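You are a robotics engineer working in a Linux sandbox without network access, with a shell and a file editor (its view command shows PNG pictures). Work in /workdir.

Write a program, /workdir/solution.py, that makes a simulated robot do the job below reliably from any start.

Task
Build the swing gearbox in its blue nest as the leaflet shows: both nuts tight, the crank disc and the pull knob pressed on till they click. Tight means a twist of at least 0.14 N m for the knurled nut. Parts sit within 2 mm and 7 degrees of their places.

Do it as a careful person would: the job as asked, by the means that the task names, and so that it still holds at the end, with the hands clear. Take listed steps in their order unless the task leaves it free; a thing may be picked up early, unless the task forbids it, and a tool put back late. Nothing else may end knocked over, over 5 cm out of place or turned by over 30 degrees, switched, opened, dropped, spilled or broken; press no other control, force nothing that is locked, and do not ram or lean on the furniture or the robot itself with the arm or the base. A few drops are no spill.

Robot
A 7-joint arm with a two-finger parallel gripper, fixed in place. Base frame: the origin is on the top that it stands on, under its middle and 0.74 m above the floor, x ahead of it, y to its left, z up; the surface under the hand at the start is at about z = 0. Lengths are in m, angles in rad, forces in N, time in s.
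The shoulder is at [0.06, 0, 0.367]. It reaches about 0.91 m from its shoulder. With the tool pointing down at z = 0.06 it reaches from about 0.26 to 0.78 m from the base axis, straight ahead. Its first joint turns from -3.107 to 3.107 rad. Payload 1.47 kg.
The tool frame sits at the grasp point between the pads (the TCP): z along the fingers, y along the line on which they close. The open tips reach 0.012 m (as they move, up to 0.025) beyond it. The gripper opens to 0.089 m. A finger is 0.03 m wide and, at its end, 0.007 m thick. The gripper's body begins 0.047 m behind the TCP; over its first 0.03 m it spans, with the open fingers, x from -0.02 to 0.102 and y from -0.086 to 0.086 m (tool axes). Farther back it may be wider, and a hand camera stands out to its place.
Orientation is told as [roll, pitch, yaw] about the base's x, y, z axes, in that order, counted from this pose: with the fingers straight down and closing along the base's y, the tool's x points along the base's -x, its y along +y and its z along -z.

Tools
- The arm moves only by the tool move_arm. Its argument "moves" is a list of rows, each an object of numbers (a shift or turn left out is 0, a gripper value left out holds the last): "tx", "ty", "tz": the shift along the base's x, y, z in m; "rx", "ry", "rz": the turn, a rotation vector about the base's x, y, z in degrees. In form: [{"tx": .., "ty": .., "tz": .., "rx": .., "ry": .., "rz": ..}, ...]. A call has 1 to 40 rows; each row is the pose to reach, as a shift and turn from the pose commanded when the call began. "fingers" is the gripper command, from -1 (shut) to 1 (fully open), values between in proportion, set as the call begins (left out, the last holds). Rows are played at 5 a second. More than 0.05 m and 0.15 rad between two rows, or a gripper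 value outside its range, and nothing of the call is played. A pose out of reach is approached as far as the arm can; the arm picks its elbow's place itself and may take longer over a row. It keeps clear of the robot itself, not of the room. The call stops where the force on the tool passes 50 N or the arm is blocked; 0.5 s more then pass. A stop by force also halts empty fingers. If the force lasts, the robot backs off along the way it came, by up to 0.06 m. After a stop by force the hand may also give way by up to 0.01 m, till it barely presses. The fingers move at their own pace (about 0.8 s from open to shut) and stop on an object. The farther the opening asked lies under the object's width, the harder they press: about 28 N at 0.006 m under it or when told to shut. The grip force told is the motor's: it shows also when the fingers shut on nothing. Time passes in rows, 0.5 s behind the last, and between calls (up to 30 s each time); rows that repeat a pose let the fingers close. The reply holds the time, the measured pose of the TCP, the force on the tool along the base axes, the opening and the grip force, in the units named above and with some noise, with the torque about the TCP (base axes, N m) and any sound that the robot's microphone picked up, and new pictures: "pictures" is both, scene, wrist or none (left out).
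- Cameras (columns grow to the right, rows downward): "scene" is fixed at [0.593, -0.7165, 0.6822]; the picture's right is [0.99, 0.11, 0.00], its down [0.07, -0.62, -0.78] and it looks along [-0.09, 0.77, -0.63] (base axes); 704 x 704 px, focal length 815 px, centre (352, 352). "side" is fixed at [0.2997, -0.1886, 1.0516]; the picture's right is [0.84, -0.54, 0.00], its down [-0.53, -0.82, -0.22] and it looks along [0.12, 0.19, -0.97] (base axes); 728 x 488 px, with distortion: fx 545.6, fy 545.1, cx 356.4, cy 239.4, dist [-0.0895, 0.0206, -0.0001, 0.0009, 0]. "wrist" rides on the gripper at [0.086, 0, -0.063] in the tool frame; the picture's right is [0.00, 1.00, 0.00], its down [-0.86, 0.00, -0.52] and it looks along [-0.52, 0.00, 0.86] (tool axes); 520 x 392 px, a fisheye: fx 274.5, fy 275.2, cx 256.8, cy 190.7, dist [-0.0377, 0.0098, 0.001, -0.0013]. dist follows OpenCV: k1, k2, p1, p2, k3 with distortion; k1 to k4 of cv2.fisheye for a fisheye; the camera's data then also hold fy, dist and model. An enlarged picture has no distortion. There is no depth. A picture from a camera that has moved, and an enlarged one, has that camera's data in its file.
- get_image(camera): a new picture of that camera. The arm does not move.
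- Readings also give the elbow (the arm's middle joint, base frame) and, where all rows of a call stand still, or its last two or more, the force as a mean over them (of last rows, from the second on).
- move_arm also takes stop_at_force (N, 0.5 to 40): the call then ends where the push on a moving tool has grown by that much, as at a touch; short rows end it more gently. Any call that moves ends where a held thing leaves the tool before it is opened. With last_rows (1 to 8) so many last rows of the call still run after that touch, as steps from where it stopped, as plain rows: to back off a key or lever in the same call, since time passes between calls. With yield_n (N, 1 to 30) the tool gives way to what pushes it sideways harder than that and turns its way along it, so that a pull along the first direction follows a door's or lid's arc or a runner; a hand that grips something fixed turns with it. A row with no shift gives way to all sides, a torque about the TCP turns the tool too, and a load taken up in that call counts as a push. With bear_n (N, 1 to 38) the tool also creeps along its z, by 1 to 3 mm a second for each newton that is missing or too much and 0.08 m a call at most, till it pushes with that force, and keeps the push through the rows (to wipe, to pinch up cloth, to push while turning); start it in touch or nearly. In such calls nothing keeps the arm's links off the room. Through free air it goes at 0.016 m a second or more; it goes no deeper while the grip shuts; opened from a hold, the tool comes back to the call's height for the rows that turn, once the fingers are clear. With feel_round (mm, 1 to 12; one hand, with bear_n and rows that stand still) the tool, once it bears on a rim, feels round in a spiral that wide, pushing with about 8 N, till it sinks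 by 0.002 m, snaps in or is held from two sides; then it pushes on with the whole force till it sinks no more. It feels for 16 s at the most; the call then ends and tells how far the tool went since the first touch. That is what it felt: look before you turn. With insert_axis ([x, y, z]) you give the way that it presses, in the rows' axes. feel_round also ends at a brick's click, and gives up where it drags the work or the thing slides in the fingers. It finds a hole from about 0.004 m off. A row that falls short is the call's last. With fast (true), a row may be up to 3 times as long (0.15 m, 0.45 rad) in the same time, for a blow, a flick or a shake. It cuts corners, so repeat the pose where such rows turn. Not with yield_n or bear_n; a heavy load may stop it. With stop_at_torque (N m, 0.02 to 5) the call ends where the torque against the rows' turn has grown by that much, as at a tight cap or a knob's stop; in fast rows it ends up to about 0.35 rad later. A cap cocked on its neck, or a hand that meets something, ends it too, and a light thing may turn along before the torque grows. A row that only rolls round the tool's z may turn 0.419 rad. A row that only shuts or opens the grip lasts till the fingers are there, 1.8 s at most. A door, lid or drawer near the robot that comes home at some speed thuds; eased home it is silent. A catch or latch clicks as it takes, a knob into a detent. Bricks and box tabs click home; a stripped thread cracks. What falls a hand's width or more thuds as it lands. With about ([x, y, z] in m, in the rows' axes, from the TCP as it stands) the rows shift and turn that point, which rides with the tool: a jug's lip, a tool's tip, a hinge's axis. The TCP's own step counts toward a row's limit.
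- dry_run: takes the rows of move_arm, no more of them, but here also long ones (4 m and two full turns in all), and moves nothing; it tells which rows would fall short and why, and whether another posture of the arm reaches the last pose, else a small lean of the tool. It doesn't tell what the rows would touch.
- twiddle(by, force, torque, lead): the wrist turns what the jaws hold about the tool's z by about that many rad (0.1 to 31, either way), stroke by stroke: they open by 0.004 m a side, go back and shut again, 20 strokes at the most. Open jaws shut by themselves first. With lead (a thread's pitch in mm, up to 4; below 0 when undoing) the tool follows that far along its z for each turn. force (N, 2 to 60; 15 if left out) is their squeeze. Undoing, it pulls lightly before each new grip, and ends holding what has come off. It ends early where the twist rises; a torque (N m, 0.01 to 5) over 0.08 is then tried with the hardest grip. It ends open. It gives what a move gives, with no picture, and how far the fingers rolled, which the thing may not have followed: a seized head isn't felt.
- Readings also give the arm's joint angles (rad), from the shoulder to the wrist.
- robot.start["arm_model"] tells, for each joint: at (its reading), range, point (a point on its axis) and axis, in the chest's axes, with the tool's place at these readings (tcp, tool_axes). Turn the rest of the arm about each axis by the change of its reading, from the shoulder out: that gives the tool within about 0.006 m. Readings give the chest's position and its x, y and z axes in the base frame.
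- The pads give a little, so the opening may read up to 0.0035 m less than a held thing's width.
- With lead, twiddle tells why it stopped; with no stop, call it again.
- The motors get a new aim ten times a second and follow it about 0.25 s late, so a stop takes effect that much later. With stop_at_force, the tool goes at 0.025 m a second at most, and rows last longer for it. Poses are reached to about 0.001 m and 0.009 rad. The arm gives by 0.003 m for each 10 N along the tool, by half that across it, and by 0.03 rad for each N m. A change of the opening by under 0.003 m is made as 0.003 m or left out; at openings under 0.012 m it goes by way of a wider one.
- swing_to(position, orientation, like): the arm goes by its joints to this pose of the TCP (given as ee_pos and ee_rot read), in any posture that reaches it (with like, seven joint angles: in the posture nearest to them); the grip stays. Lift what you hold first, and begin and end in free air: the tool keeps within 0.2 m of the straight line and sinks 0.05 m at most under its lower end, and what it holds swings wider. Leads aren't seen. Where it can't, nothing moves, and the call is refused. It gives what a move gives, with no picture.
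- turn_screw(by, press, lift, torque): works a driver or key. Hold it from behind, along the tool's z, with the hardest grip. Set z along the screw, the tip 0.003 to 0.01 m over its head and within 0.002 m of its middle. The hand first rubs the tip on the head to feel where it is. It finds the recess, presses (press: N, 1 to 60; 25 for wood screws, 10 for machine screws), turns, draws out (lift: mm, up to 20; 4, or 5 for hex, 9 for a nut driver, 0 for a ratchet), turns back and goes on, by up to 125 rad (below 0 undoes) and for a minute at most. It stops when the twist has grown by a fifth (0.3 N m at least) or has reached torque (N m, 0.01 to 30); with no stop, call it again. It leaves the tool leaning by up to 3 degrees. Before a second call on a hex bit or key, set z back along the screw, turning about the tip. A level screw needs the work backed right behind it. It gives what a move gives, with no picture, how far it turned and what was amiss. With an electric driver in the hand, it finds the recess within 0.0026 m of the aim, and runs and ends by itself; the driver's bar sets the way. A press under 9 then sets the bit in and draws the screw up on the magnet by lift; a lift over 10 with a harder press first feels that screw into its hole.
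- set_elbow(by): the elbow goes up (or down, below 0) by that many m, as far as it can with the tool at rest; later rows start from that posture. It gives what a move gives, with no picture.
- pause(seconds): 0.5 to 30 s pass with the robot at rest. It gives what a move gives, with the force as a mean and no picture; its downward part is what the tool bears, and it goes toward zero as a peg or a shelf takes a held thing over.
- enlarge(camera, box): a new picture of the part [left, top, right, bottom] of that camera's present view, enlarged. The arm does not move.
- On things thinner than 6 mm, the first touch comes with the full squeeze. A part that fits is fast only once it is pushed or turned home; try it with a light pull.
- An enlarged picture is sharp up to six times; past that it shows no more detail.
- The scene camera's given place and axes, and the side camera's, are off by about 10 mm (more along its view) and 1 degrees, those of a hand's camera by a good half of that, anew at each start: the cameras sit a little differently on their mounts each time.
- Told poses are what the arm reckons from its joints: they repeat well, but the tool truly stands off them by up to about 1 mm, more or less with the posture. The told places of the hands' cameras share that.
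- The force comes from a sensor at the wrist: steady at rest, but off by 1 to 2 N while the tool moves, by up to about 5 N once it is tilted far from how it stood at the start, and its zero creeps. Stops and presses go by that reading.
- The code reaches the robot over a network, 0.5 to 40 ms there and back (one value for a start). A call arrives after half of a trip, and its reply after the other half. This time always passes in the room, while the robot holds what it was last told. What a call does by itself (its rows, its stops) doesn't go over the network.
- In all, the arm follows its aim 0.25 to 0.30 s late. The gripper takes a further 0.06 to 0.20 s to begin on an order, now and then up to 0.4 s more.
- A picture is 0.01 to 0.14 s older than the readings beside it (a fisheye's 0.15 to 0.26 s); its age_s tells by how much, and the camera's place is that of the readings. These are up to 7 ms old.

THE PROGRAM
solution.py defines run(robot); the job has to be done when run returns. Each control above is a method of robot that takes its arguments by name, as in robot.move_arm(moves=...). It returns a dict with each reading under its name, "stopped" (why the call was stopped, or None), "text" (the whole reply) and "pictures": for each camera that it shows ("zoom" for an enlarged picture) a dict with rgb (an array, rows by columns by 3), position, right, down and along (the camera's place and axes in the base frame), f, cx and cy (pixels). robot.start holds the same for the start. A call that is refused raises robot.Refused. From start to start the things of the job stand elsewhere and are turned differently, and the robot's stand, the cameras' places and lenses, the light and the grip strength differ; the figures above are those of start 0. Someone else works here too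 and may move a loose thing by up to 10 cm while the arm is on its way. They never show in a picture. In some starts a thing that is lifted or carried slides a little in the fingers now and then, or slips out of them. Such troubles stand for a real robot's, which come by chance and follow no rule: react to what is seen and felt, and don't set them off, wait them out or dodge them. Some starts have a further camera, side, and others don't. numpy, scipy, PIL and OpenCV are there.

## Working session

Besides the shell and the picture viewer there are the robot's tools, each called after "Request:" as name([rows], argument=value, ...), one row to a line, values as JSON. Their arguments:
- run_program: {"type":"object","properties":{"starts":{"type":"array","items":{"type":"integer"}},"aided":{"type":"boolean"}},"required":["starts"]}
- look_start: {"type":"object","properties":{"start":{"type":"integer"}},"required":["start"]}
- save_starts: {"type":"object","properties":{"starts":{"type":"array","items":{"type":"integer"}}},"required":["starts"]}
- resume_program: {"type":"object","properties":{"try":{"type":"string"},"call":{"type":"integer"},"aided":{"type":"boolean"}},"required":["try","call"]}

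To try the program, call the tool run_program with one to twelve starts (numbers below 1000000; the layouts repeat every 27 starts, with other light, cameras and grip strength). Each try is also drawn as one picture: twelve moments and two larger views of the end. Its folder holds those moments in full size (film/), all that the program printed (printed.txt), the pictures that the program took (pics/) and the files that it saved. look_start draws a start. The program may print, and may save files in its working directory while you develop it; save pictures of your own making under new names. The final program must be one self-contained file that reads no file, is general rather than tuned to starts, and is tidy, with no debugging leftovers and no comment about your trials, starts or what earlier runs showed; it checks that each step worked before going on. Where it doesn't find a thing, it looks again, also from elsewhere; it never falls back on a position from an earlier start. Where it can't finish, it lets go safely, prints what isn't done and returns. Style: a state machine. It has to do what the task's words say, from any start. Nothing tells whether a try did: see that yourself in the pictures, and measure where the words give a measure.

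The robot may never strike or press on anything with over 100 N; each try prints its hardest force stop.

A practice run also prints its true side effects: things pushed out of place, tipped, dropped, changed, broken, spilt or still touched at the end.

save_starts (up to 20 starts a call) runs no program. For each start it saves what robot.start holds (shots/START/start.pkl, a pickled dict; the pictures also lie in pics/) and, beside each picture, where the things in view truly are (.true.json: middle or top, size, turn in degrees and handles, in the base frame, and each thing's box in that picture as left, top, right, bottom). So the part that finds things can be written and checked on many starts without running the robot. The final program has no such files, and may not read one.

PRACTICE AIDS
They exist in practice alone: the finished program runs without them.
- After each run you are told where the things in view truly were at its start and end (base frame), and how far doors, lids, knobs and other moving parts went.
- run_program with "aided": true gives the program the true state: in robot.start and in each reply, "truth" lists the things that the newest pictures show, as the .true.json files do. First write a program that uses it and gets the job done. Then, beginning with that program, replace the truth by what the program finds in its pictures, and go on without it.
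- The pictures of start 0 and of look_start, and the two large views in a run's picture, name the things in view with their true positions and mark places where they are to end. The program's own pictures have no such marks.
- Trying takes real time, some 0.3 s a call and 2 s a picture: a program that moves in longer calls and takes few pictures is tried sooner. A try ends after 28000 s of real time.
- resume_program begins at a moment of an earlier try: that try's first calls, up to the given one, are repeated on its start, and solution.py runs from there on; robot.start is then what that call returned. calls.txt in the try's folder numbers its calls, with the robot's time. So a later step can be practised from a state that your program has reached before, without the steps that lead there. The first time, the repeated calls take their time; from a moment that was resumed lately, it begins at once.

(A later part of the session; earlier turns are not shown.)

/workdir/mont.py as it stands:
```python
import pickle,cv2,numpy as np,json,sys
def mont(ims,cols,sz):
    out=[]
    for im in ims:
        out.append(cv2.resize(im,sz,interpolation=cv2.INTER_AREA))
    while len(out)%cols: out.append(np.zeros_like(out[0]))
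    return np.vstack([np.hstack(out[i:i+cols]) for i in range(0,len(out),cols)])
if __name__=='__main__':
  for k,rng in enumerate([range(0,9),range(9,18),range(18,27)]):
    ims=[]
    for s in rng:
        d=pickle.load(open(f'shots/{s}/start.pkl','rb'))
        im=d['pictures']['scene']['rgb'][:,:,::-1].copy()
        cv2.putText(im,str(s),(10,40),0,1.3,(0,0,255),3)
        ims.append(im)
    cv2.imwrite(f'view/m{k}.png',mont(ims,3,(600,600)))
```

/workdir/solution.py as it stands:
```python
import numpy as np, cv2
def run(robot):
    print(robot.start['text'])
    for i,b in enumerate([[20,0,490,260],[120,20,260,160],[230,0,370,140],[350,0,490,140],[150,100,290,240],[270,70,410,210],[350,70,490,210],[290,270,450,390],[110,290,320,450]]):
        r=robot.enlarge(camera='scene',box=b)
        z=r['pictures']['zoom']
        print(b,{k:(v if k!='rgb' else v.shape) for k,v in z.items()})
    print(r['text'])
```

View /workdir/view/a.png

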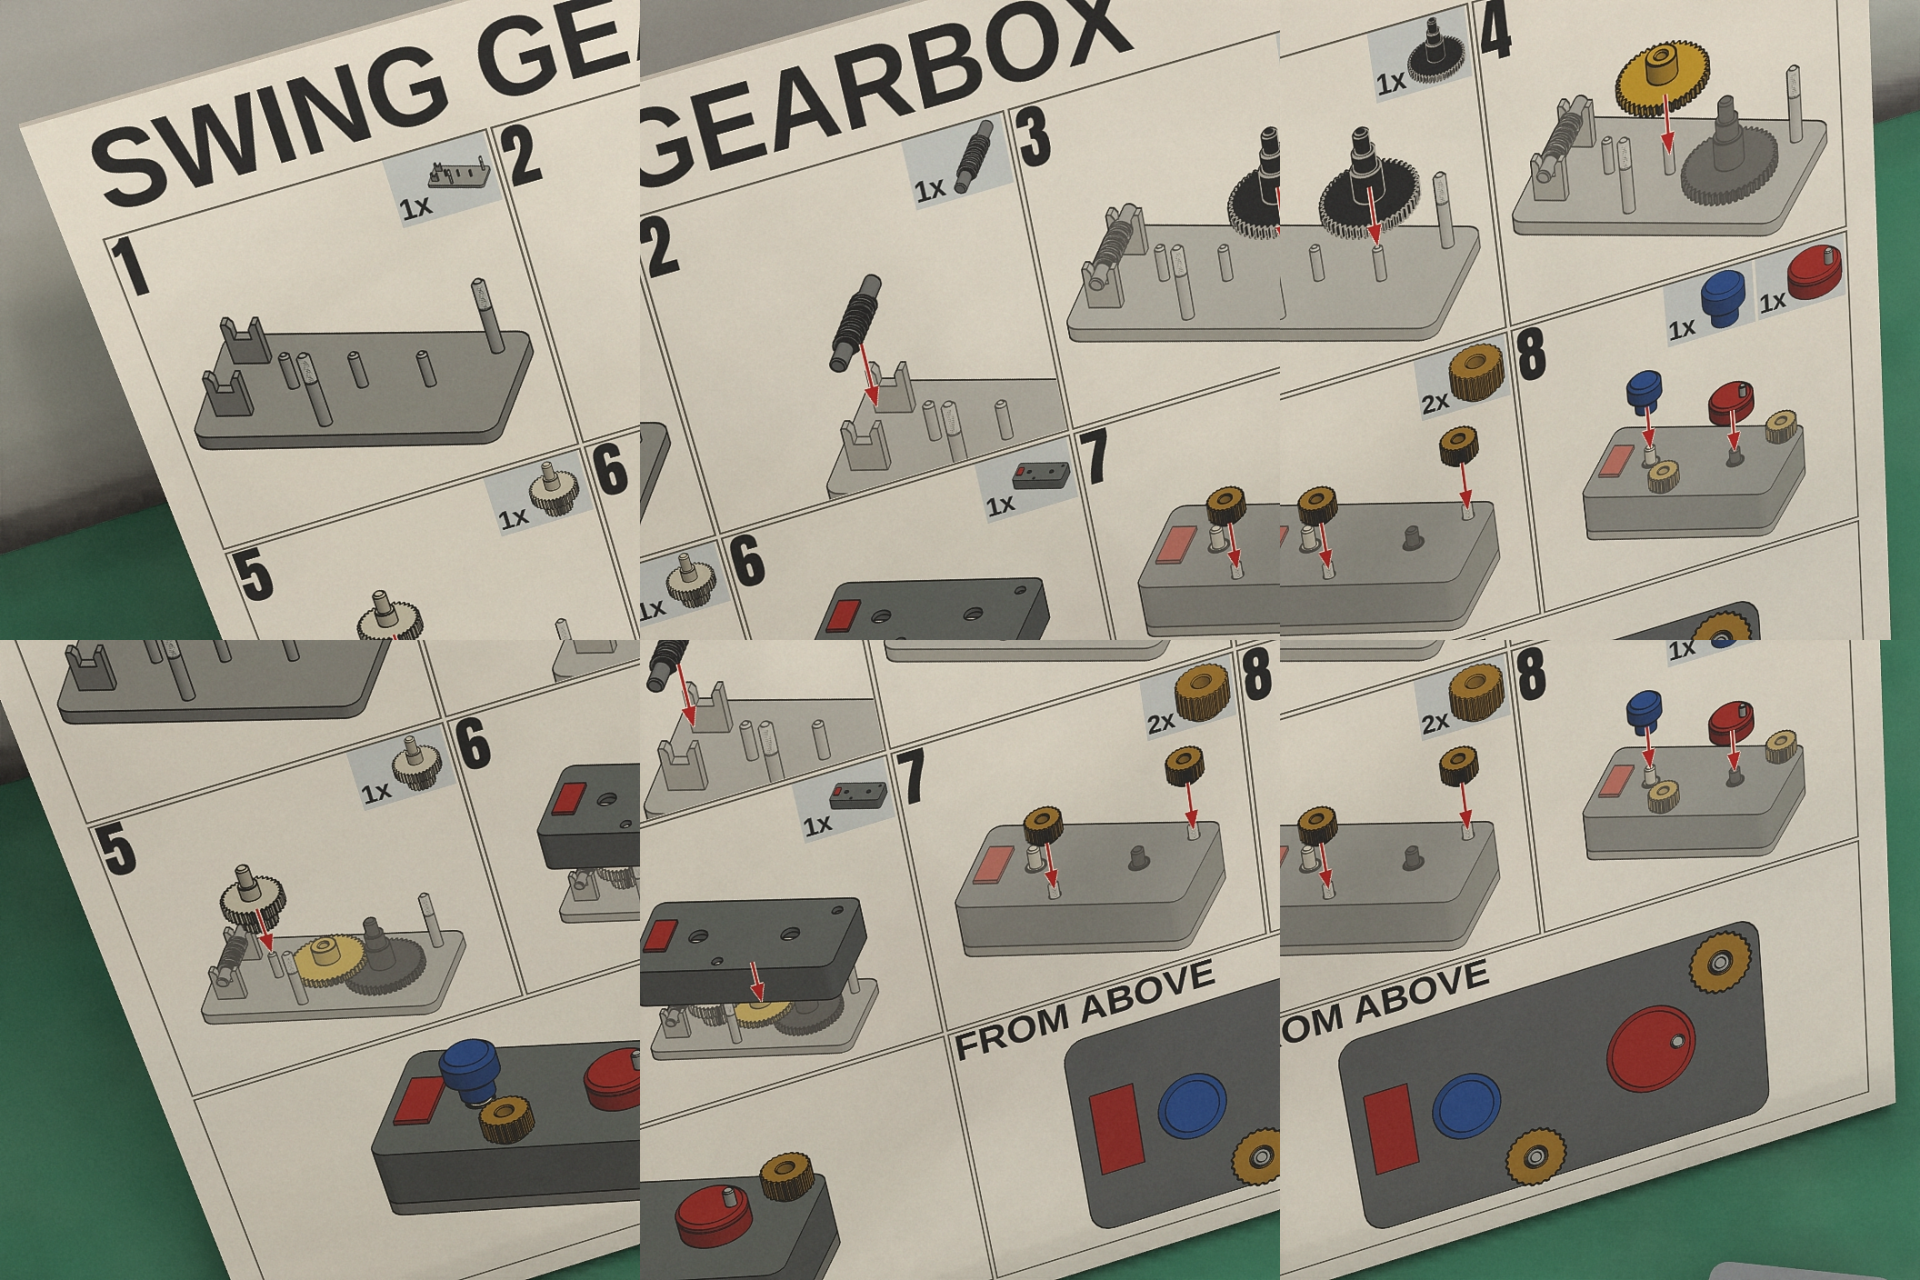

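View /workdir/view/b.png

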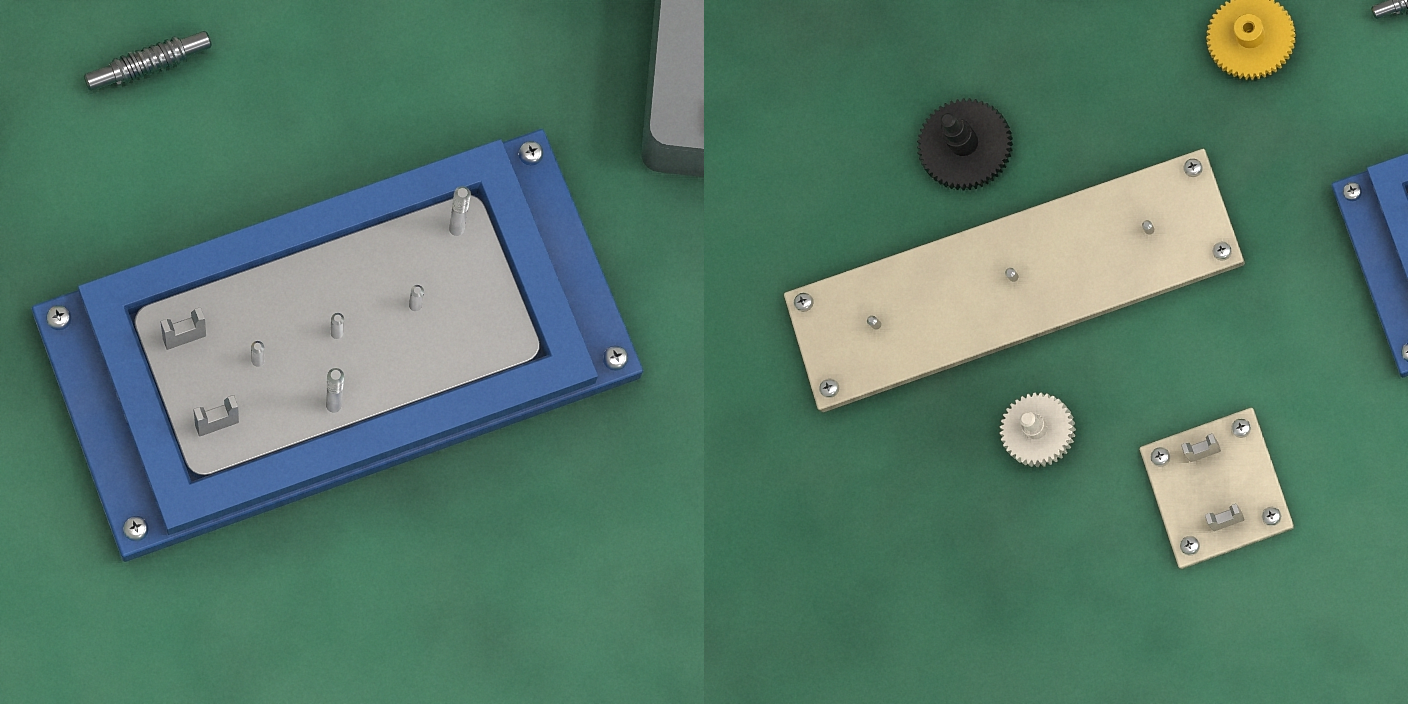

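```bash
cd /workdir; mkdir -p dev; cat > dev/base.py <<'E'
import numpy as np, cv2, pickle, time
from scipy.spatial.transform import Rotation as Rot
DOWN=np.diag([-1.,1.,-1.])
def wrap(a): return (a+np.pi)%(2*np.pi)-np.pi
def rz(a): return Rot.from_rotvec([0,0,a]).as_matrix()
def ry(a): return Rot.from_rotvec([0,a,0]).as_matrix()
def rx(a): return Rot.from_rotvec([a,0,0]).as_matrix()
def down(yaw): return rz(yaw)@DOWN
def rpy_of(R): return Rot.from_matrix(R@DOWN.T).as_euler('xyz')
def R_of(rpy): return Rot.from_euler('xyz',rpy).as_matrix()@DOWN
class Kin:
    def __init__(s,start):
        m=start['arm_model']; s.at=np.array(m['at']); s.rng=np.array(m['range'])
        c=np.array(start['chest position'])
        s.pt=np.array(m['point'])+c; s.ax=np.array(m['axis']); s.ax/=np.linalg.norm(s.ax,axis=1)[:,None]
        s.tcp=np.array(m['tcp'])+c; s.R=np.array(m['tool_axes']).T
    def fk(s,q):
        R=np.eye(3); t=np.zeros(3); P=[];A=[]
        for i in range(7):
            P.append(R@s.pt[i]+t); A.append(R@s.ax[i])
            Q=Rot.from_rotvec(s.ax[i]*(q[i]-s.at[i])).as_matrix()
            t=R@(s.pt[i]-Q@s.pt[i])+t; R=R@Q
        return R@s.tcp+t,R@s.R,np.array(P),np.array(A)
    def ik(s,p,R):
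        az=np.arctan2(p[1],p[0]-0.06); yaw=rpy_of(R)[2]
        q=np.array([az,0.2,0,1.9,0,1.0,wrap(az-yaw+np.pi)])
        free=[0,1,3,4,5,6]
        for _ in range(100):
            x,Q,P,A=s.fk(q)
            e=np.r_[p-x,0.3*Rot.from_matrix(R@Q.T).as_rotvec()]
            if np.linalg.norm(e)<1e-4: return q
            J=np.vstack([np.cross(A,x-P).T,0.3*A.T])[:,free]
            d=J.T@np.linalg.solve(J@J.T+1e-4*np.eye(6),e)
            q[free]+=d*min(1,0.3/np.abs(d).max())
        return None
class Arm:
    def __init__(s,robot):
        s.r=robot; s.kin=Kin(robot.start); s.log=[]; s.note('start',robot.start); s.sync()
    def note(s,name,r,tag=''):
        s.last=r
        if 'ee_pos' in r:
            s.p=np.array(r['ee_pos']); s.R=R_of(r['ee_rot']); s.q=np.array(r['joint angles']); s.state=r
        s.log.append((name,tag,{k:v for k,v in r.items()}))
        return r
    def sync(s): s.cp=s.p.copy(); s.cR=s.R.copy()
    def show(s,tag=''):
        r=s.state
        print(len(s.log)-1,tag,'t',r['clock'],'p',r['ee_pos'],'rot',r['ee_rot'],'err',np.round((s.p-s.cp)*1e3,1),'F',r['wrist_force'],'T',r['ft_torque'],'o',r['opening'],r['gripper_force'],'q',r['joint angles'],r['stopped'],{k:v for k,v in r.items() if k not in('clock','ee_pos','ee_rot','wrist_force','ft_torque','opening','gripper_force','joint angles','stopped','text','pictures','truth','elbow','chest position','chest axes','arm_model')})
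    def rows(s,poses):
        out=[]
        for p,R in poses:
            d=p-s.cp; w=np.degrees(Rot.from_matrix(R@s.cR.T).as_rotvec())
            out.append(dict(zip(('tx','ty','tz','rx','ry','rz'),map(float,np.r_[d,w]))))
        return out
    def play(s,poses,**kw):
        r=s.note('move',s.r.move_arm(moves=s.rows(poses),**kw))
        s.cp,s.cR=poses[-1][0].copy(),poses[-1][1].copy()
        s.show(str(kw))
        if r['stopped'] or 'bear_n' in kw: s.sync()
        return r
    def line(s,p,R=None,step=0.04,turn=0.14,hold=0,**kw):
        p=np.array(p,float); R=s.cR if R is None else R
        w=Rot.from_matrix(R@s.cR.T).as_rotvec()
        n=max(1,int(np.ceil(max(np.linalg.norm(p-s.cp)/step,np.linalg.norm(w)/turn))))
        poses=[(s.cp+(p-s.cp)*k/n,Rot.from_rotvec(w*k/n).as_matrix()@s.cR) for k in range(1,n+1)]
        poses+=[poses[-1]]*hold
        for i in range(0,len(poses),40):
            r=s.play(poses[i:i+40],**kw)
            if r['stopped']: break
        return r
    def swing(s,p,R):
        q=s.kin.ik(np.array(p,float),R)
        r=s.note('swing',s.r.swing_to(position=list(map(float,p)),orientation=list(map(float,rpy_of(R))),like=list(map(float,q))))
        s.cp=np.array(p,float); s.cR=R.copy(); s.show('swing '+str(np.round(q,2)))
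        return r
    def grip(s,width,hold=5):
        return s.play([(s.cp,s.cR)]*hold,fingers=float(np.clip(2*width/0.089-1,-1,1)))
    def image(s,cam='wrist',tag=''):
        return s.note('image',s.r.get_image(camera=cam),tag)['pictures'][cam]
    def zoom(s,box,cam='wrist',tag=''):
        r=s.r.enlarge(camera=cam,box=[float(b) for b in box])
        r=dict(r); r['pose']=(s.p.copy(),s.R.copy(),s.q.copy())
        return s.note('zoom',r,tag)['pictures']['zoom']
    def save(s): pickle.dump(s.log,open('log.pkl','wb'))
def project(c,X):
    X=np.atleast_2d(X)-c['position']
    v=np.stack([X@c['right'],X@c['down'],X@c['along']],-1)
    if c.get('model')=='fisheye':
        r=np.hypot(v[:,0],v[:,1]); th=np.arctan2(r,v[:,2]); k=c['dist']
        s=th*(1+k[0]*th**2+k[1]*th**4+k[2]*th**6+k[3]*th**8)/np.maximum(r,1e-9)
        return np.stack([c['f']*s*v[:,0]+c['cx'],c['fy']*s*v[:,1]+c['cy']],-1)
    return np.stack([c['f']*v[:,0]/v[:,2]+c['cx'],c.get('fy',c['f'])*v[:,1]/v[:,2]+c['cy']],-1)
E
cat > dev/e1.py <<'E'
def run(robot):
    a=Arm(robot)
    T={}
    for t in robot.start['truth']: T.setdefault(t['name'],t)
    print(robot.start['truth'])
    c=np.array(T['gearbox plate']['centre']); c[2]=0.02
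    try:
        az=np.arctan2(c[1],c[0]-0.06)
        for k,(dy,h) in enumerate([(0.6,0.10),(1.6,0.10),(2.6,0.10),(3.6,0.12),(4.6,0.10),(5.6,0.10)]):
            R=down(az+dy)
            p=c+[0,0,h]
            p[:2]+=(R@np.array([0.02,0,0]))[:2]
            if k==0:
                a.swing(p+[0,0,0.15],R)
            r=a.line(p,R,hold=2)
            if k==0: print(r['text'])
            w=a.image()
            if k==0: print(a.last['text'])
            u=project(w,c)[0]
            z=a.zoom([u[0]-100,u[1]-100,u[0]+100,u[1]+100],tag='plate')
            print({k:(v if k!='rgb' else v.shape) for k,v in z.items()})
            if k==0: print(a.last['text'],a.last.keys())
        for o in (0.06,0.04,0.02,0.01,0.0):
            a.grip(o)
            a.image()
    finally:
        a.save()
E
cat dev/base.py dev/e1.py > solution.py
```

```text
(no output)
```

Request:
run_program(starts=[3], aided=true)

```text
start 3: the program ran to its end; ended at 30 s after 29 calls; force stops 0; side effects: none; picture: runs/005_start3/film.png
truly, at the start (base frame, m): crank gear middle [0.356, 0.399, 0.017], turned -80.0 degrees; idler gear middle [0.27, 0.407, 0.01], turned 132.0 degrees; worm gear middle [0.183, 0.457, 0.018], turned -171.0 degrees; steel worm middle [0.105, 0.392, 0.006], turned -159.0 degrees; gearbox cover middle [0.607, 0.417, 0.014], turned -23.0 degrees; knurled nut middle [0.509, 0.285, 0.006], turned -176.0 degrees; knurled nut middle [0.301, 0.22, 0.006], turned -22.0 degrees; crank disc middle [0.513, 0.208, 0.009], turned 137.0 degrees; pull knob middle [0.468, 0.274, 0.01], turned -165.0 degrees; gearbox plate middle [0.336, 0.302, 0.028], turned 0.0 degrees; gearbox leaflet middle [0.351, 0.589, 0.133], turned 0.0 degrees
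truly, at the end (base frame, m): crank gear middle [0.356, 0.399, 0.017], turned -80.0 degrees; idler gear middle [0.27, 0.407, 0.01], turned 132.0 degrees; worm gear middle [0.183, 0.457, 0.018], turned -171.0 degrees; steel worm middle [0.105, 0.392, 0.006], turned -159.0 degrees; gearbox cover middle [0.607, 0.417, 0.014], turned -23.0 degrees; knurled nut middle [0.509, 0.285, 0.006], turned -176.0 degrees; knurled nut middle [0.301, 0.22, 0.006], turned -22.0 degrees; crank disc middle [0.513, 0.208, 0.009], turned 137.0 degrees; pull knob middle [0.468, 0.274, 0.01], turned -165.0 degrees; gearbox plate middle [0.336, 0.302, 0.028], turned 0.0 degrees; gearbox leaflet middle [0.351, 0.589, 0.133], turned 0.0 degrees
, -0.05], "joints allow a turn about the tool's z of": [4.538, -2.443]}
{'position': array([0.2663, 0.383 , 0.1838]), 'right': array([0.7516, 0.6596, 0.0039]), 'down': array([ 0.5637, -0.6455,  0.5153]), 'along': array([ 0.3424, -0.3851, -0.857 ]), 'f': 634.3, 'cx': 266.9, 'cy': 230.9, 'age_s': 0.181, 'rgb': (520, 520, 3)}
17 {} t 20.9 p [0.3163, 0.2993, 0.1197] rot [0.002, -0.002, 0.148] err [ 0.1  0.2 -0.3] F [-0.1, 0.0, 0.0] T [0.0, -0.02, 0.0] o 0.0889 0.1 q [-0.079, 0.302, 0.878, 2.51, -0.511, 0.487, -2.053] None {'mean force': [-0.02, -0.17, -0.04], "joints allow a turn about the tool's z of": [5.585, -1.396]}
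{'position': array([0.23  , 0.2873, 0.183 ]), 'right': array([-0.1492,  0.9888,  0.003 ]), 'down': array([0.8454, 0.126 , 0.519 ]), 'along': array([ 0.5129,  0.0799, -0.8547]), 'f': 634.7, 'cx': 267.1, 'cy': 232.1, 'age_s': 0.205, 'rgb': (520, 520, 3)}
20 {'fingers': 0.348314606741573} t 22.9 p [0.3163, 0.2993, 0.1197] rot [0.002, -0.002, 0.148] err [ 0.1  0.2 -0.3] F [0.1, 0.0, -0.3] T [-0.01, 0.01, 0.0] o 0.0601 0.2 q [-0.079, 0.302, 0.878, 2.51, -0.511, 0.487, -2.053] None {'mean force': [0.05, 0.03, -0.16], "joints allow a turn about the tool's z of": [5.585, -1.396]}
22 {'fingers': -0.10112359550561789} t 24.8 p [0.3163, 0.2993, 0.1197] rot [0.002, -0.002, 0.148] err [ 0.1  0.2 -0.3] F [-0.2, -0.1, -0.2] T [0.0, -0.04, 0.0] o 0.04 0.1 q [-0.079, 0.302, 0.878, 2.51, -0.511, 0.487, -2.053] None {'mean force': [0.02, 0.03, -0.18], "joints allow a turn about the tool's z of": [5.585, -1.396]}
24 {'fingers': -0.550561797752809} t 26.8 p [0.3163, 0.2993, 0.1197] rot [0.002, -0.002, 0.148] err [ 0.1  0.2 -0.3] F [0.0, 0.0, -0.2] T [-0.01, -0.01, 0.0] o 0.0202 0.1 q [-0.079, 0.302, 0.878, 2.51, -0.511, 0.487, -2.053] None {'mean force': [0.02, 0.02, -0.19], "joints allow a turn about the tool's z of": [5.585, -1.396]}
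26 {'fingers': -0.7752808988764045} t 28.6 p [0.3163, 0.2993, 0.1196] rot [0.002, -0.002, 0.148] err [ 0.1  0.2 -0.4] F [-0.1, 0.1, -0.2] T [-0.02, -0.03, 0.0] o 0.0101 0.0 q [-0.079, 0.302, 0.878, 2.51, -0.513, 0.487, -2.053] None {'mean force': [0.02, 0.03, -0.16], "joints allow a turn about the tool's z of": [5.585, -1.396]}
28 {'fingers': -1.0} t 30.3 p [0.3163, 0.2993, 0.1196] rot [0.002, -0.002, 0.148] err [ 0.1  0.2 -0.4] F [0.0, 0.0, -0.3] T [0.0, -0.01, 0.0] o 0.0 22.3 q [-0.079, 0.304, 0.878, 2.51, -0.513, 0.487, -2.053] None {'mean force': [-0.01, 0.02, -0.15], "joints allow a turn about the tool's z of": [5.585, -1.396]}
```

```bash
cd /workdir; ls runs/005_start3; head -c 6000 runs/005_start3/printed.txt | cut -c1-420; python3 - <<'E'
import cv2,glob,numpy as np
from mont import mont
f=sorted(glob.glob('runs/005_start3/pics/*zoom*.png'))
ims=[cv2.imread(x) for x in f]
cv2.imwrite('view/a.png',mont(ims,3,(520,520)))
f=sorted(glob.glob('runs/005_start3/pics/*wrist*.png'))
ims=[cv2.imread(x) for x in f]
cv2.imwrite('view/b.png',mont(ims[1:4]+ims[6:],3,(520,392)))
E
```

```text
calls.txt
film
film.png
log.pkl
pics
printed.txt
solution.py
[{'name': 'crank gear', 'centre': [0.356, 0.399, 0.017], 'size': [0.037, 0.037, 0.034], 'yaw': -80.0, 'tilt': 0, 'foot_top_z': [0.0, 0.034]}, {'name': 'idler gear', 'centre': [0.27, 0.407, 0.01], 'size': [0.035, 0.035, 0.019], 'yaw': 132.0, 'tilt': 0, 'foot_top_z': [0.0, 0.019]}, {'name': 'worm gear', 'centre': [0.183, 0.457, 0.018], 'size': [0.027, 0.027, 0.036], 'yaw': -171.0, 'tilt': 0, 'foot_top_z': [0.0, 0.036]}
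1 swing [ 0.8  -0.18  0.    2.41  0.    0.91  2.51] t 6.3 p [0.3334, 0.2817, 0.2695] rot [0.0, 0.002, 1.431] err [ 0.2 -0.5 -0.5] F [0.1, -0.1, 0.0] T [0.02, 0.02, 0.01] o 0.0889 0.0 q [0.761, -0.182, 0.038, 2.41, 0.007, 0.915, 2.505] None {}
2 {} t 8.0 p [0.3329, 0.2818, 0.1198] rot [0.0, 0.002, 1.433] err [-0.3 -0.4 -0.2] F [0.0, 0.1, 0.1] T [-0.02, -0.01, 0.0] o 0.0889 0.1 q [0.745, 0.18, 0.054, 2.534, -0.024, 0.431, 2.529] None {'mean force': [0.33, 0.23, -0.47], "joints allow a turn about the tool's z of": [0.524, -6.283]}
clock: 8.0
ee_pos: [0.3329, 0.2818, 0.1198]
ee_rot: [0.0, 0.002, 1.433]
wrist_force: [0.0, 0.1, 0.1]
mean force: [0.33, 0.23, -0.47]
ft_torque: [-0.02, -0.01, 0.0]
opening: 0.0889
gripper_force: 0.1
joint angles: [0.745, 0.18, 0.054, 2.534, -0.024, 0.431, 2.529]
elbow: [0.1337, 0.0718, 0.6461]
joints allow a turn about the tool's z of: [0.524, -6.283]
chest position: [0.0001, -0.0001, 0.367]
chest axes: [[1.0, 0.0, 0.0], [0.0, 1.0, 0.0], [0.0, 0.0, 1.0]]
taken
{'position': array([0.32  , 0.1963, 0.1835]), 'right': array([-0.9906,  0.1369,  0.0011]), 'down': array([0.1177, 0.8484, 0.516 ]), 'along': array([ 0.0696,  0.5113, -0.8566]), 'f': 634.3, 'cx': 266.3, 'cy': 230.9, 'age_s': 0.188, 'rgb': (520, 520, 3)}
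2.31 times; it has an f, cx and cy of its own dict_keys(['stopped', 'text', '2.31 times; it has an f, cx and cy of its own', 'truth', 'pictures', 'pose'])
5 {} t 10.6 p [0.351, 0.2893, 0.1203] rot [0.002, 0.003, 2.428] err [-0.2  0.4  0.3] F [0.1, -0.1, -0.1] T [0.01, 0.0, 0.0] o 0.0889 0.0 q [0.592, 0.225, 0.182, 2.468, -0.099, 0.456, 1.571] None {'mean force': [0.06, -0.25, -0.12], "joints allow a turn about the tool's z of": [1.571, -5.236]}
{'position': array([0.4157, 0.2319, 0.1842]), 'right': array([-0.654 , -0.7565,  0.0014]), 'down': array([-0.648 ,  0.5611,  0.5152]), 'along': array([-0.3905,  0.336 , -0.8571]), 'f': 635.1, 'cx': 264.5, 'cy': 234.0, 'age_s': 0.189, 'rgb': (520, 520, 3)}
8 {} t 13.2 p [0.3557, 0.3076, 0.12] rot [0.002, -0.002, -2.852] err [ 0.5 -0.1 -0. ] F [0.0, -0.2, -0.3] T [0.02, -0.01, 0.0] o 0.0889 0.1 q [0.452, 0.278, 0.335, 2.405, -0.197, 0.483, 0.66] None {'mean force': [-0.05, -0.11, -0.05], "joints allow a turn about the tool's z of": [2.618, -4.363]}
{'position': array([0.439 , 0.3318, 0.1835]), 'right': array([ 0.2873, -0.9579,  0.001 ]), 'down': array([-0.8194, -0.2452,  0.5182]), 'along': array([-0.4961, -0.1496, -0.8553]), 'f': 634.3, 'cx': 264.8, 'cy': 231.8, 'age_s': 0.179, 'rgb': (520, 520, 3)}
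11 {} t 15.8 p [0.3419, 0.3212, 0.14] rot [-0.004, 0.004, -1.852] err [ 0.3 -0.   0. ] F [-0.1, 0.1, -0.2] T [-0.02, -0.03, 0.0] o 0.0889 0.1 q [0.297, 0.239, 0.536, 2.403, -0.229, 0.541, -0.276] None {'mean force': [-0.16, -0.09, -0.29], "joints allow a turn about the tool's z of": [3.491, -3.316]}
{'position': array([0.367 , 0.4039, 0.2041]), 'right': array([ 0.9612, -0.2759, -0.0034]), 'down': array([-0.2352, -0.8257,  0.5128]), 'along': array([-0.1444, -0.4921, -0.8585]), 'f': 638.9, 'cx': 263.9, 'cy': 271.0, 'age_s': 0.18, 'rgb': (520, 520, 3)}
14 {} t 18.3 p [0.3228, 0.3172, 0.1203] rot [0.004, 0.001, -0.852] err [-0.   0.1  0.3] F [0.2, 0.0, -0.1] T [-0.01, 0.03, 0.0] o 0.0889 0.1 q [0.164, 0.293, 0.67, 2.454, -0.394, 0.485, -1.122] None {'mean force': [0.08, -0.11, -0.05], "joints allow a turn about the tool's z of": [4.538, -2.443]}
{'position': array([0.2663, 0.383 , 0.1838]), 'right': array([0.7516, 0.6596, 0.0039]), 'down': array([ 0.5637, -0.6455,  0.5153]), 'along': array([ 0.3424, -0.3851, -0.857 ]), 'f': 634.3, 'cx': 266.9, 'cy': 230.9, 'age_s': 0.181, 'rgb': (520, 520, 3)}
17 {} t 20.9 p [0.3163, 0.2993, 0.1197] rot [0.002, -0.002, 0.148] err [ 0.1  0.2 -0.3] F [-0.1, 0.0, 0.0] T [0.0, -0.02, 0.0] o 0.0889 0.1 q [-0.079, 0.302, 0.878, 2.51, -0.511, 0.487, -2.053] None {'mean force': [-0.02, -0.17, -0.04], "joints allow a turn about the tool's z of": [5.585, -1.396]}
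{'position': array([0.23  , 0.2873, 0.183 ]), 'right': array([-0.1492,  0.9888,  0.003 ]), 'down': array([0.8454, 0.126 , 0.519 ]), 'along': array([ 0.5129,  0.0799, -0.8547]), 'f': 634.7, 'cx': 267.1, 'cy': 232.1, 'age_s': 0.205, 'rgb': (520, 520, 3)}
20 {'fingers': 0.348314606741573} t 22.9 p [0.3163, 0.2993, 0.1197] rot [0.002, -0.002, 0.148] err [ 0.1  0.2 -0.3] F [0.1, 0.0, -0.3] T [-0.01, 0.01, 0.0] o 0.0601 0.2 q [-0.079, 0.302, 0.878, 2.51, -0.511, 0.487, -2.053] None {'mean force': [0.05, 0.03, -0.16], "join
```

View /workdir/view/a.png

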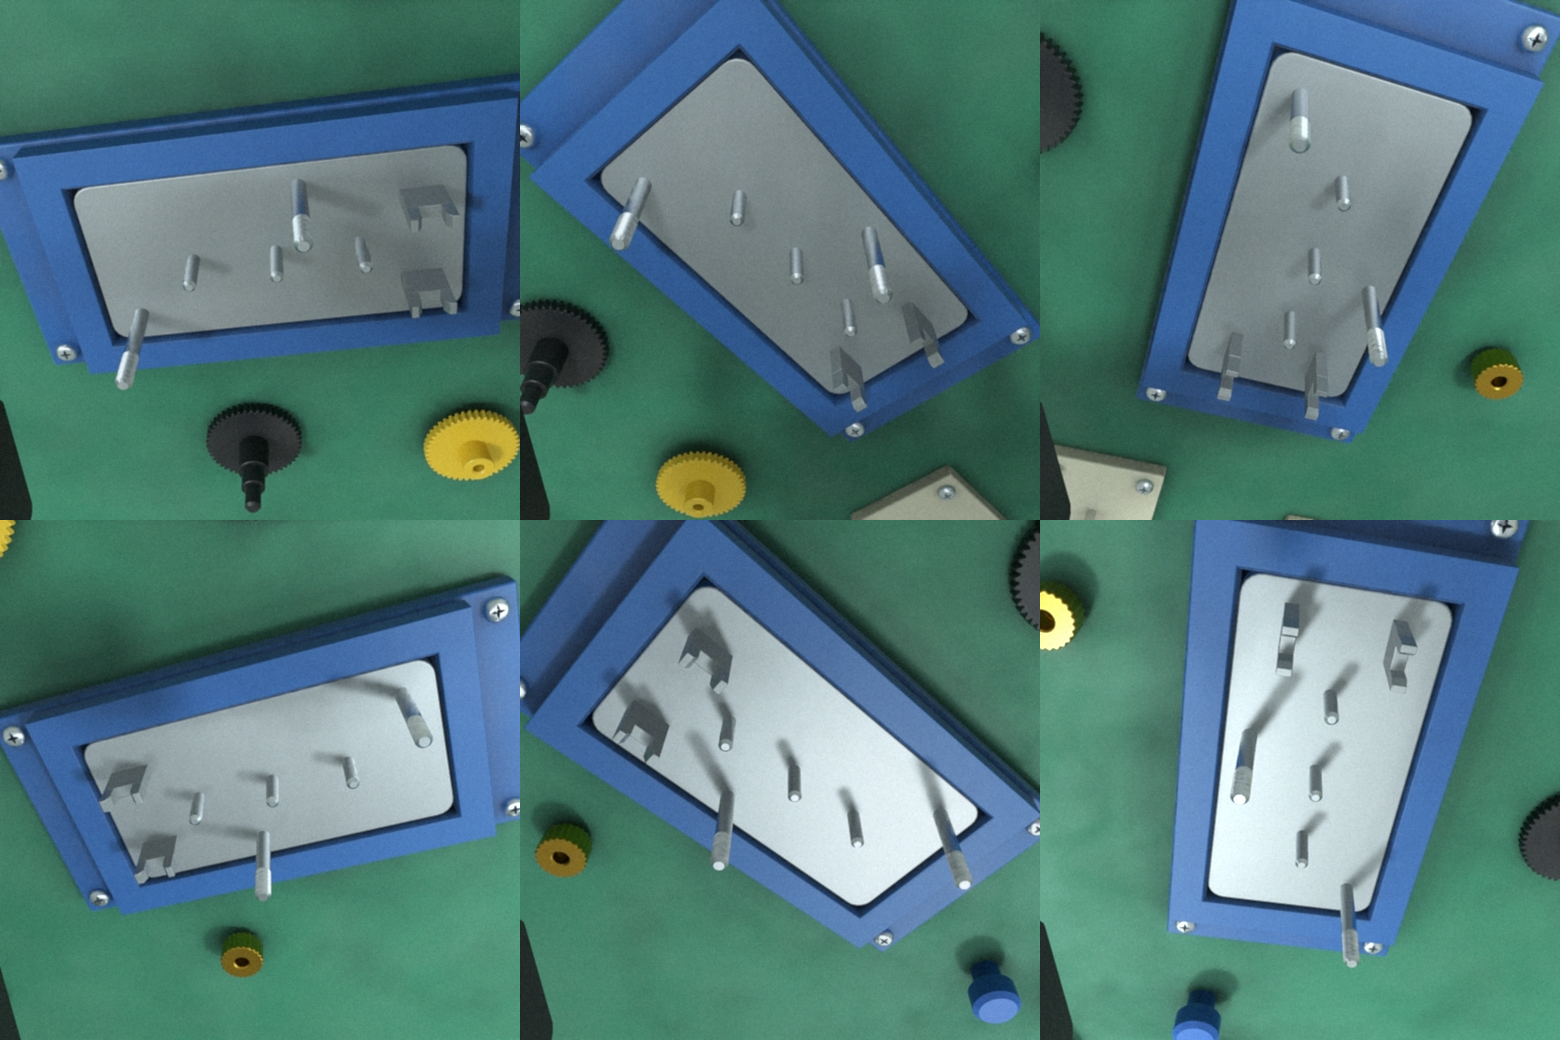

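View /workdir/view/b.png

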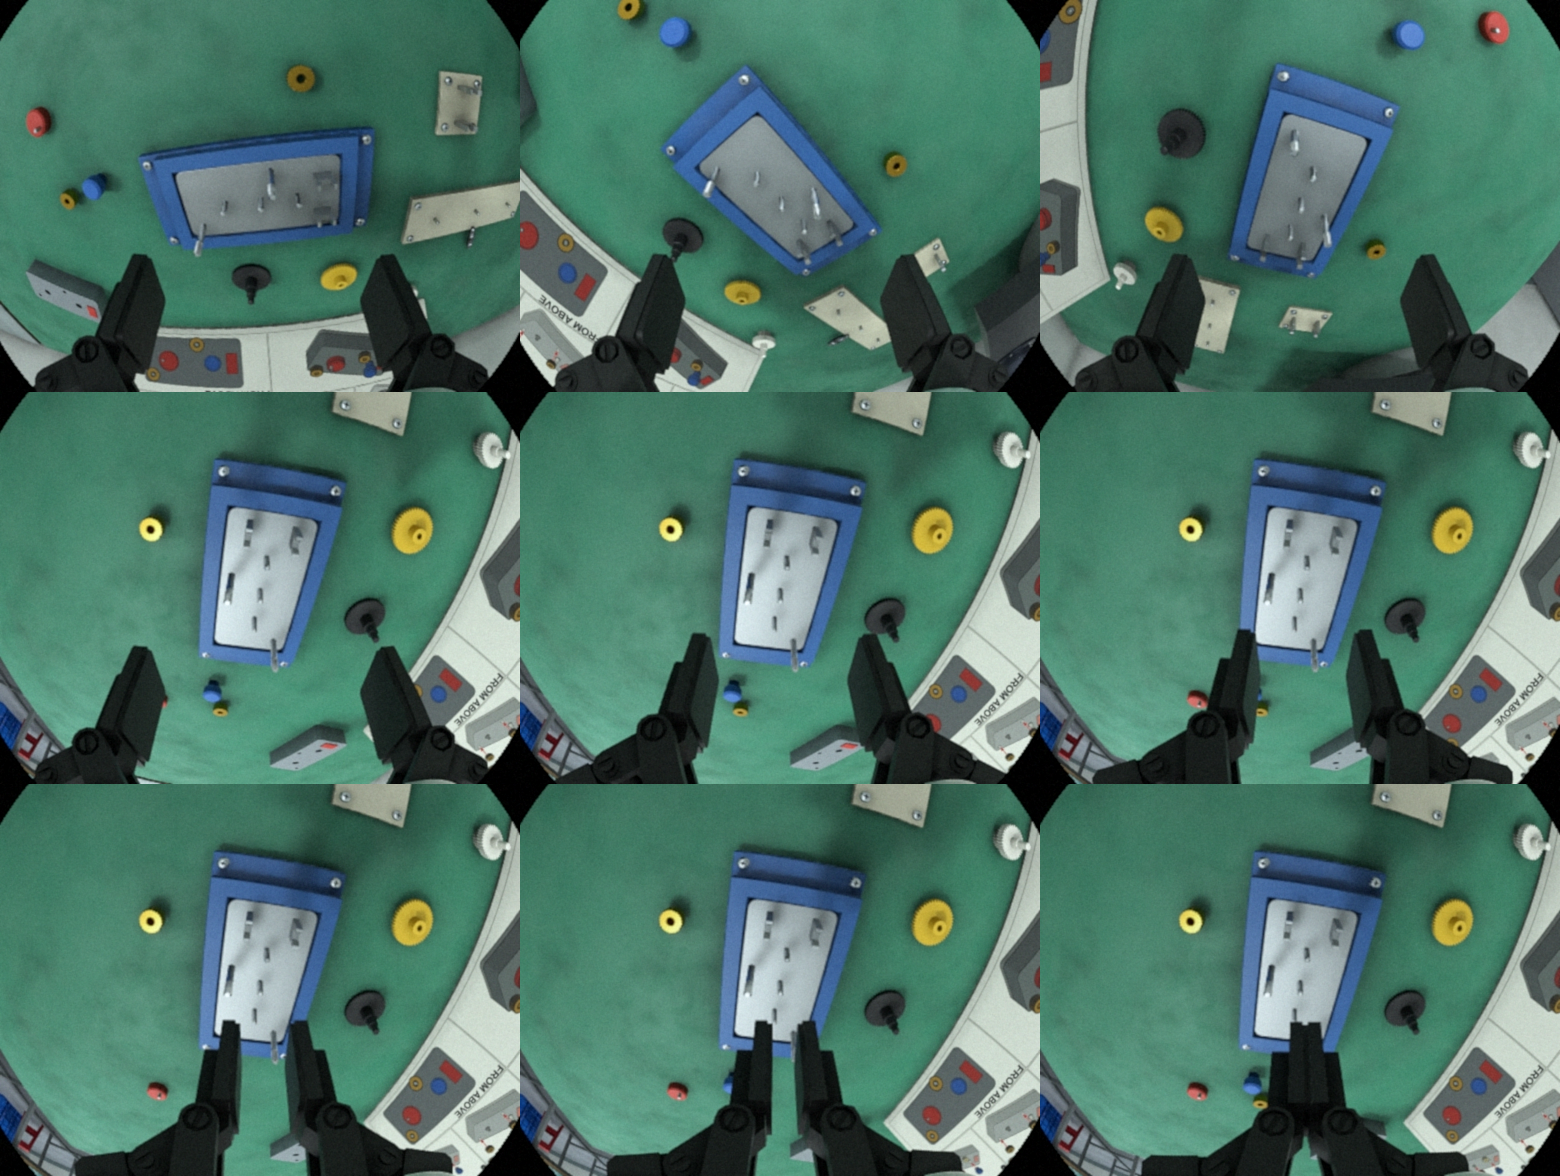

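```bash
cd /workdir; cat > dev/e2.py <<'E'
CAM=np.array([0.086,0,-0.063])
def aim(X,yaw,dist,ang,tilt=0):
    R=down(yaw)@ry(-tilt)
    d=np.array([-np.sin(ang),0,np.cos(ang)])
    return X-R@(CAM+dist*d),R
def zoom_at(a,w,X,half,tag):
    u=project(w,X)[0]; d=np.linalg.norm(X-w['position'])
    h=max(43,half/d*275)
    return a.zoom([u[0]-h,u[1]-h,u[0]+h,u[1]+h],tag=tag)
def run(robot):
    a=Arm(robot)
    T={}
    for t in robot.start['truth']: T[t['name']]=t
    P={'crank':[0.356, 0.399, 0.017],'idler':[0.27, 0.407, 0.01],'wormgear':[0.183, 0.457, 0.018],'worm':[0.105, 0.392, 0.006],'nut':[0.301, 0.22, 0.006],'knob':[0.468, 0.274, 0.01],'disc':[0.513, 0.208, 0.009],'cover':[0.607, 0.417, 0.014]}
    try:
        first=True
        for n,X in P.items():
            X=np.array(X)
            for yaw,dist,ang,tilt in [(1.7,0.125,0.0,0),(1.7,0.15,0.62,0.45)]:
                if n=='cover': dist+=0.04; yaw=1.3
                if n=='worm' or n=='wormgear': yaw=2.2
                p,R=aim(X,yaw,dist,ang,tilt)
                if first: a.swing(p+[0,0,0.15],R); first=False
                a.line(np.r_[p[:2],max(p[2],a.cp[2])],R)
                a.line(p,R,hold=2)
                w=a.image(tag=n)
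                zoom_at(a,w,X,0.075 if n=='cover' else 0.026,n)
            a.line(a.cp+[0,0,0.05])
        c=np.array([0.336,0.302,0.02])
        for yaw,dist,ang,tilt in [(1.57,0.14,0.0,0),(1.57,0.16,0.62,0.45),(3.14,0.17,0.62,0.3),(4.7,0.14,0.5,0),(6.1,0.17,0.62,0.3)]:
            p,R=aim(c,yaw,dist,ang,tilt)
            a.line(a.cp+[0,0,0.05])
            a.line(np.r_[p[:2],max(p[2],a.cp[2])],R)
            a.line(p,R,hold=2)
            w=a.image(tag='plate')
            zoom_at(a,w,c,0.09,'plate')
            for d in ([-0.045,0,0.005],[-0.015,-0.008,0.008],[0.04,0.012,0.008]):
                zoom_at(a,w,c+d,0.03,'platepart')
        a.line(np.array([0.5,0.1,0.15]),a.cR)
        a.line(np.array([0.5,0.1,0.1]),down(0.8),step=0.04) if 0 else None
        for o in (0.089,0.03,0.0):
            a.grip(o)
            a.zoom([160,200,360,392],tag='fingers')
            s=robot.start['pictures']['scene']
            u=project(s,a.p)[0]
            a.zoom([u[0]-80,u[1]-110,u[0]+80,u[1]+50],cam='scene',tag='fingers')
    finally:
        a.save()
E
cat dev/base.py dev/e2.py > solution.py
```

```text
(no output)
```

Request:
run_program(starts=[3], aided=true)

```text
start 3: the program crashed; ended at 9 s after 5 calls; force stops 0; side effects: none; picture: runs/006_start3/film.png
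truly, at the start (base frame, m): crank gear middle [0.356, 0.399, 0.017], turned -80.0 degrees; idler gear middle [0.27, 0.407, 0.01], turned 132.0 degrees; worm gear middle [0.183, 0.457, 0.018], turned -171.0 degrees; steel worm middle [0.105, 0.392, 0.006], turned -159.0 degrees; gearbox cover middle [0.607, 0.417, 0.014], turned -23.0 degrees; knurled nut middle [0.509, 0.285, 0.006], turned -176.0 degrees; knurled nut middle [0.301, 0.22, 0.006], turned -22.0 degrees; crank disc middle [0.513, 0.208, 0.009], turned 137.0 degrees; pull knob middle [0.468, 0.274, 0.01], turned -165.0 degrees; gearbox plate middle [0.336, 0.302, 0.028], turned 0.0 degrees; gearbox leaflet middle [0.351, 0.589, 0.133], turned 0.0 degrees
truly, at the end (base frame, m): crank gear middle [0.356, 0.399, 0.017], turned -80.0 degrees; idler gear middle [0.27, 0.407, 0.01], turned 132.0 degrees; worm gear middle [0.183, 0.457, 0.018], turned -171.0 degrees; steel worm middle [0.105, 0.392, 0.006], turned -159.0 degrees; gearbox cover middle [0.607, 0.417, 0.014], turned -23.0 degrees; knurled nut middle [0.509, 0.285, 0.006], turned -176.0 degrees; knurled nut middle [0.301, 0.22, 0.006], turned -22.0 degrees; crank disc middle [0.513, 0.208, 0.009], turned 137.0 degrees; pull knob middle [0.468, 0.274, 0.01], turned -165.0 degrees; gearbox leaflet middle [0.351, 0.589, 0.133], turned 0.0 degrees; gearbox plate middle [0.336, 0.302, 0.028], turned 0.0 degrees
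1 swing [1.04 0.41 0.   1.8  0.   0.94 2.48] t 6.2 p [0.3452, 0.4847, 0.2286] rot [0.002, -0.003, 1.703] err [ 0.3  0.4 -0.4] F [0.0, -0.2, -0.1] T [0.03, 0.0, 0.0] o 0.0889 0.0 q [1.044, 0.407, -0.005, 1.798, 0.005, 0.937, 2.473] None {}
2 {} t 7.0 p [0.3453, 0.4845, 0.2288] rot [0.002, -0.003, 1.703] err [ 0.4  0.2 -0.2] F [-0.1, -0.1, -0.2] T [0.02, -0.02, 0.0] o 0.0889 0.0 q [1.042, 0.405, -0.005, 1.798, 0.005, 0.937, 2.473] None {'mean force': [0.13, -0.23, -0.05], "joints allow a turn about the tool's z of": [0.698, -6.109]}
3 {} t 8.7 p [0.3447, 0.4842, 0.079] rot [0.002, -0.003, 1.703] err [-0.2 -0.1 -0. ] F [-0.1, 0.0, 0.1] T [0.0, -0.02, 0.0] o 0.0889 0.1 q [1.044, 0.682, -0.007, 1.847, 0.012, 0.611, 2.468] None {'mean force': [-0.04, 0.37, -0.29], "joints allow a turn about the tool's z of": [1.222, -6.109]}
Traceback (most recent call last):
  File "solution.py", line 119, in run
    zoom_at(a,w,X,0.075 if n=='cover' else 0.026,n)
    ~~~~~~~^^^^^^^^^^^^^^^^^^^^^^^^^^^^^^^^^^^^^^^^
  File "solution.py", line 101, in zoom_at
    return a.zoom([u[0]-h,u[1]-h,u[0]+h,u[1]+h],tag=tag)
           ~~~~~~^^^^^^^^^^^^^^^^^^^^^^^^^^^^^^^^^^^^^^^
  File "solution.py", line 81, in zoom
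    r=s.r.enlarge(camera=cam,box=[float(b) for b in box])
Refused: -14.074976462909014 is not a number from 0 to 392
```

```bash
cd /workdir; python3 - <<'E'
s=open('dev/e2.py').read()
s=s.replace("    return a.zoom([u[0]-h","    u=np.clip(u,[h,h],[520-h,392-h])\n    return a.zoom([u[0]-h")
s=s.replace("[(1.7,0.125,0.0,0),(1.7,0.15,0.62,0.45)]","[(3.3,0.125,0.1,0),(2.3,0.16,0.62,0.45)]")
s=s.replace("if n=='cover': dist+=0.04; yaw=1.3","if n=='cover': dist+=0.04; yaw=3.3 if tilt==0 else 1.3")
s=s.replace("if n=='worm' or n=='wormgear': yaw=2.2","if n=='worm' or n=='wormgear': yaw=3.5 if tilt==0 else 2.7")
open('dev/e2.py','w').write(s)
E
cat dev/base.py dev/e2.py > solution.py
```

```text
(no output)
```

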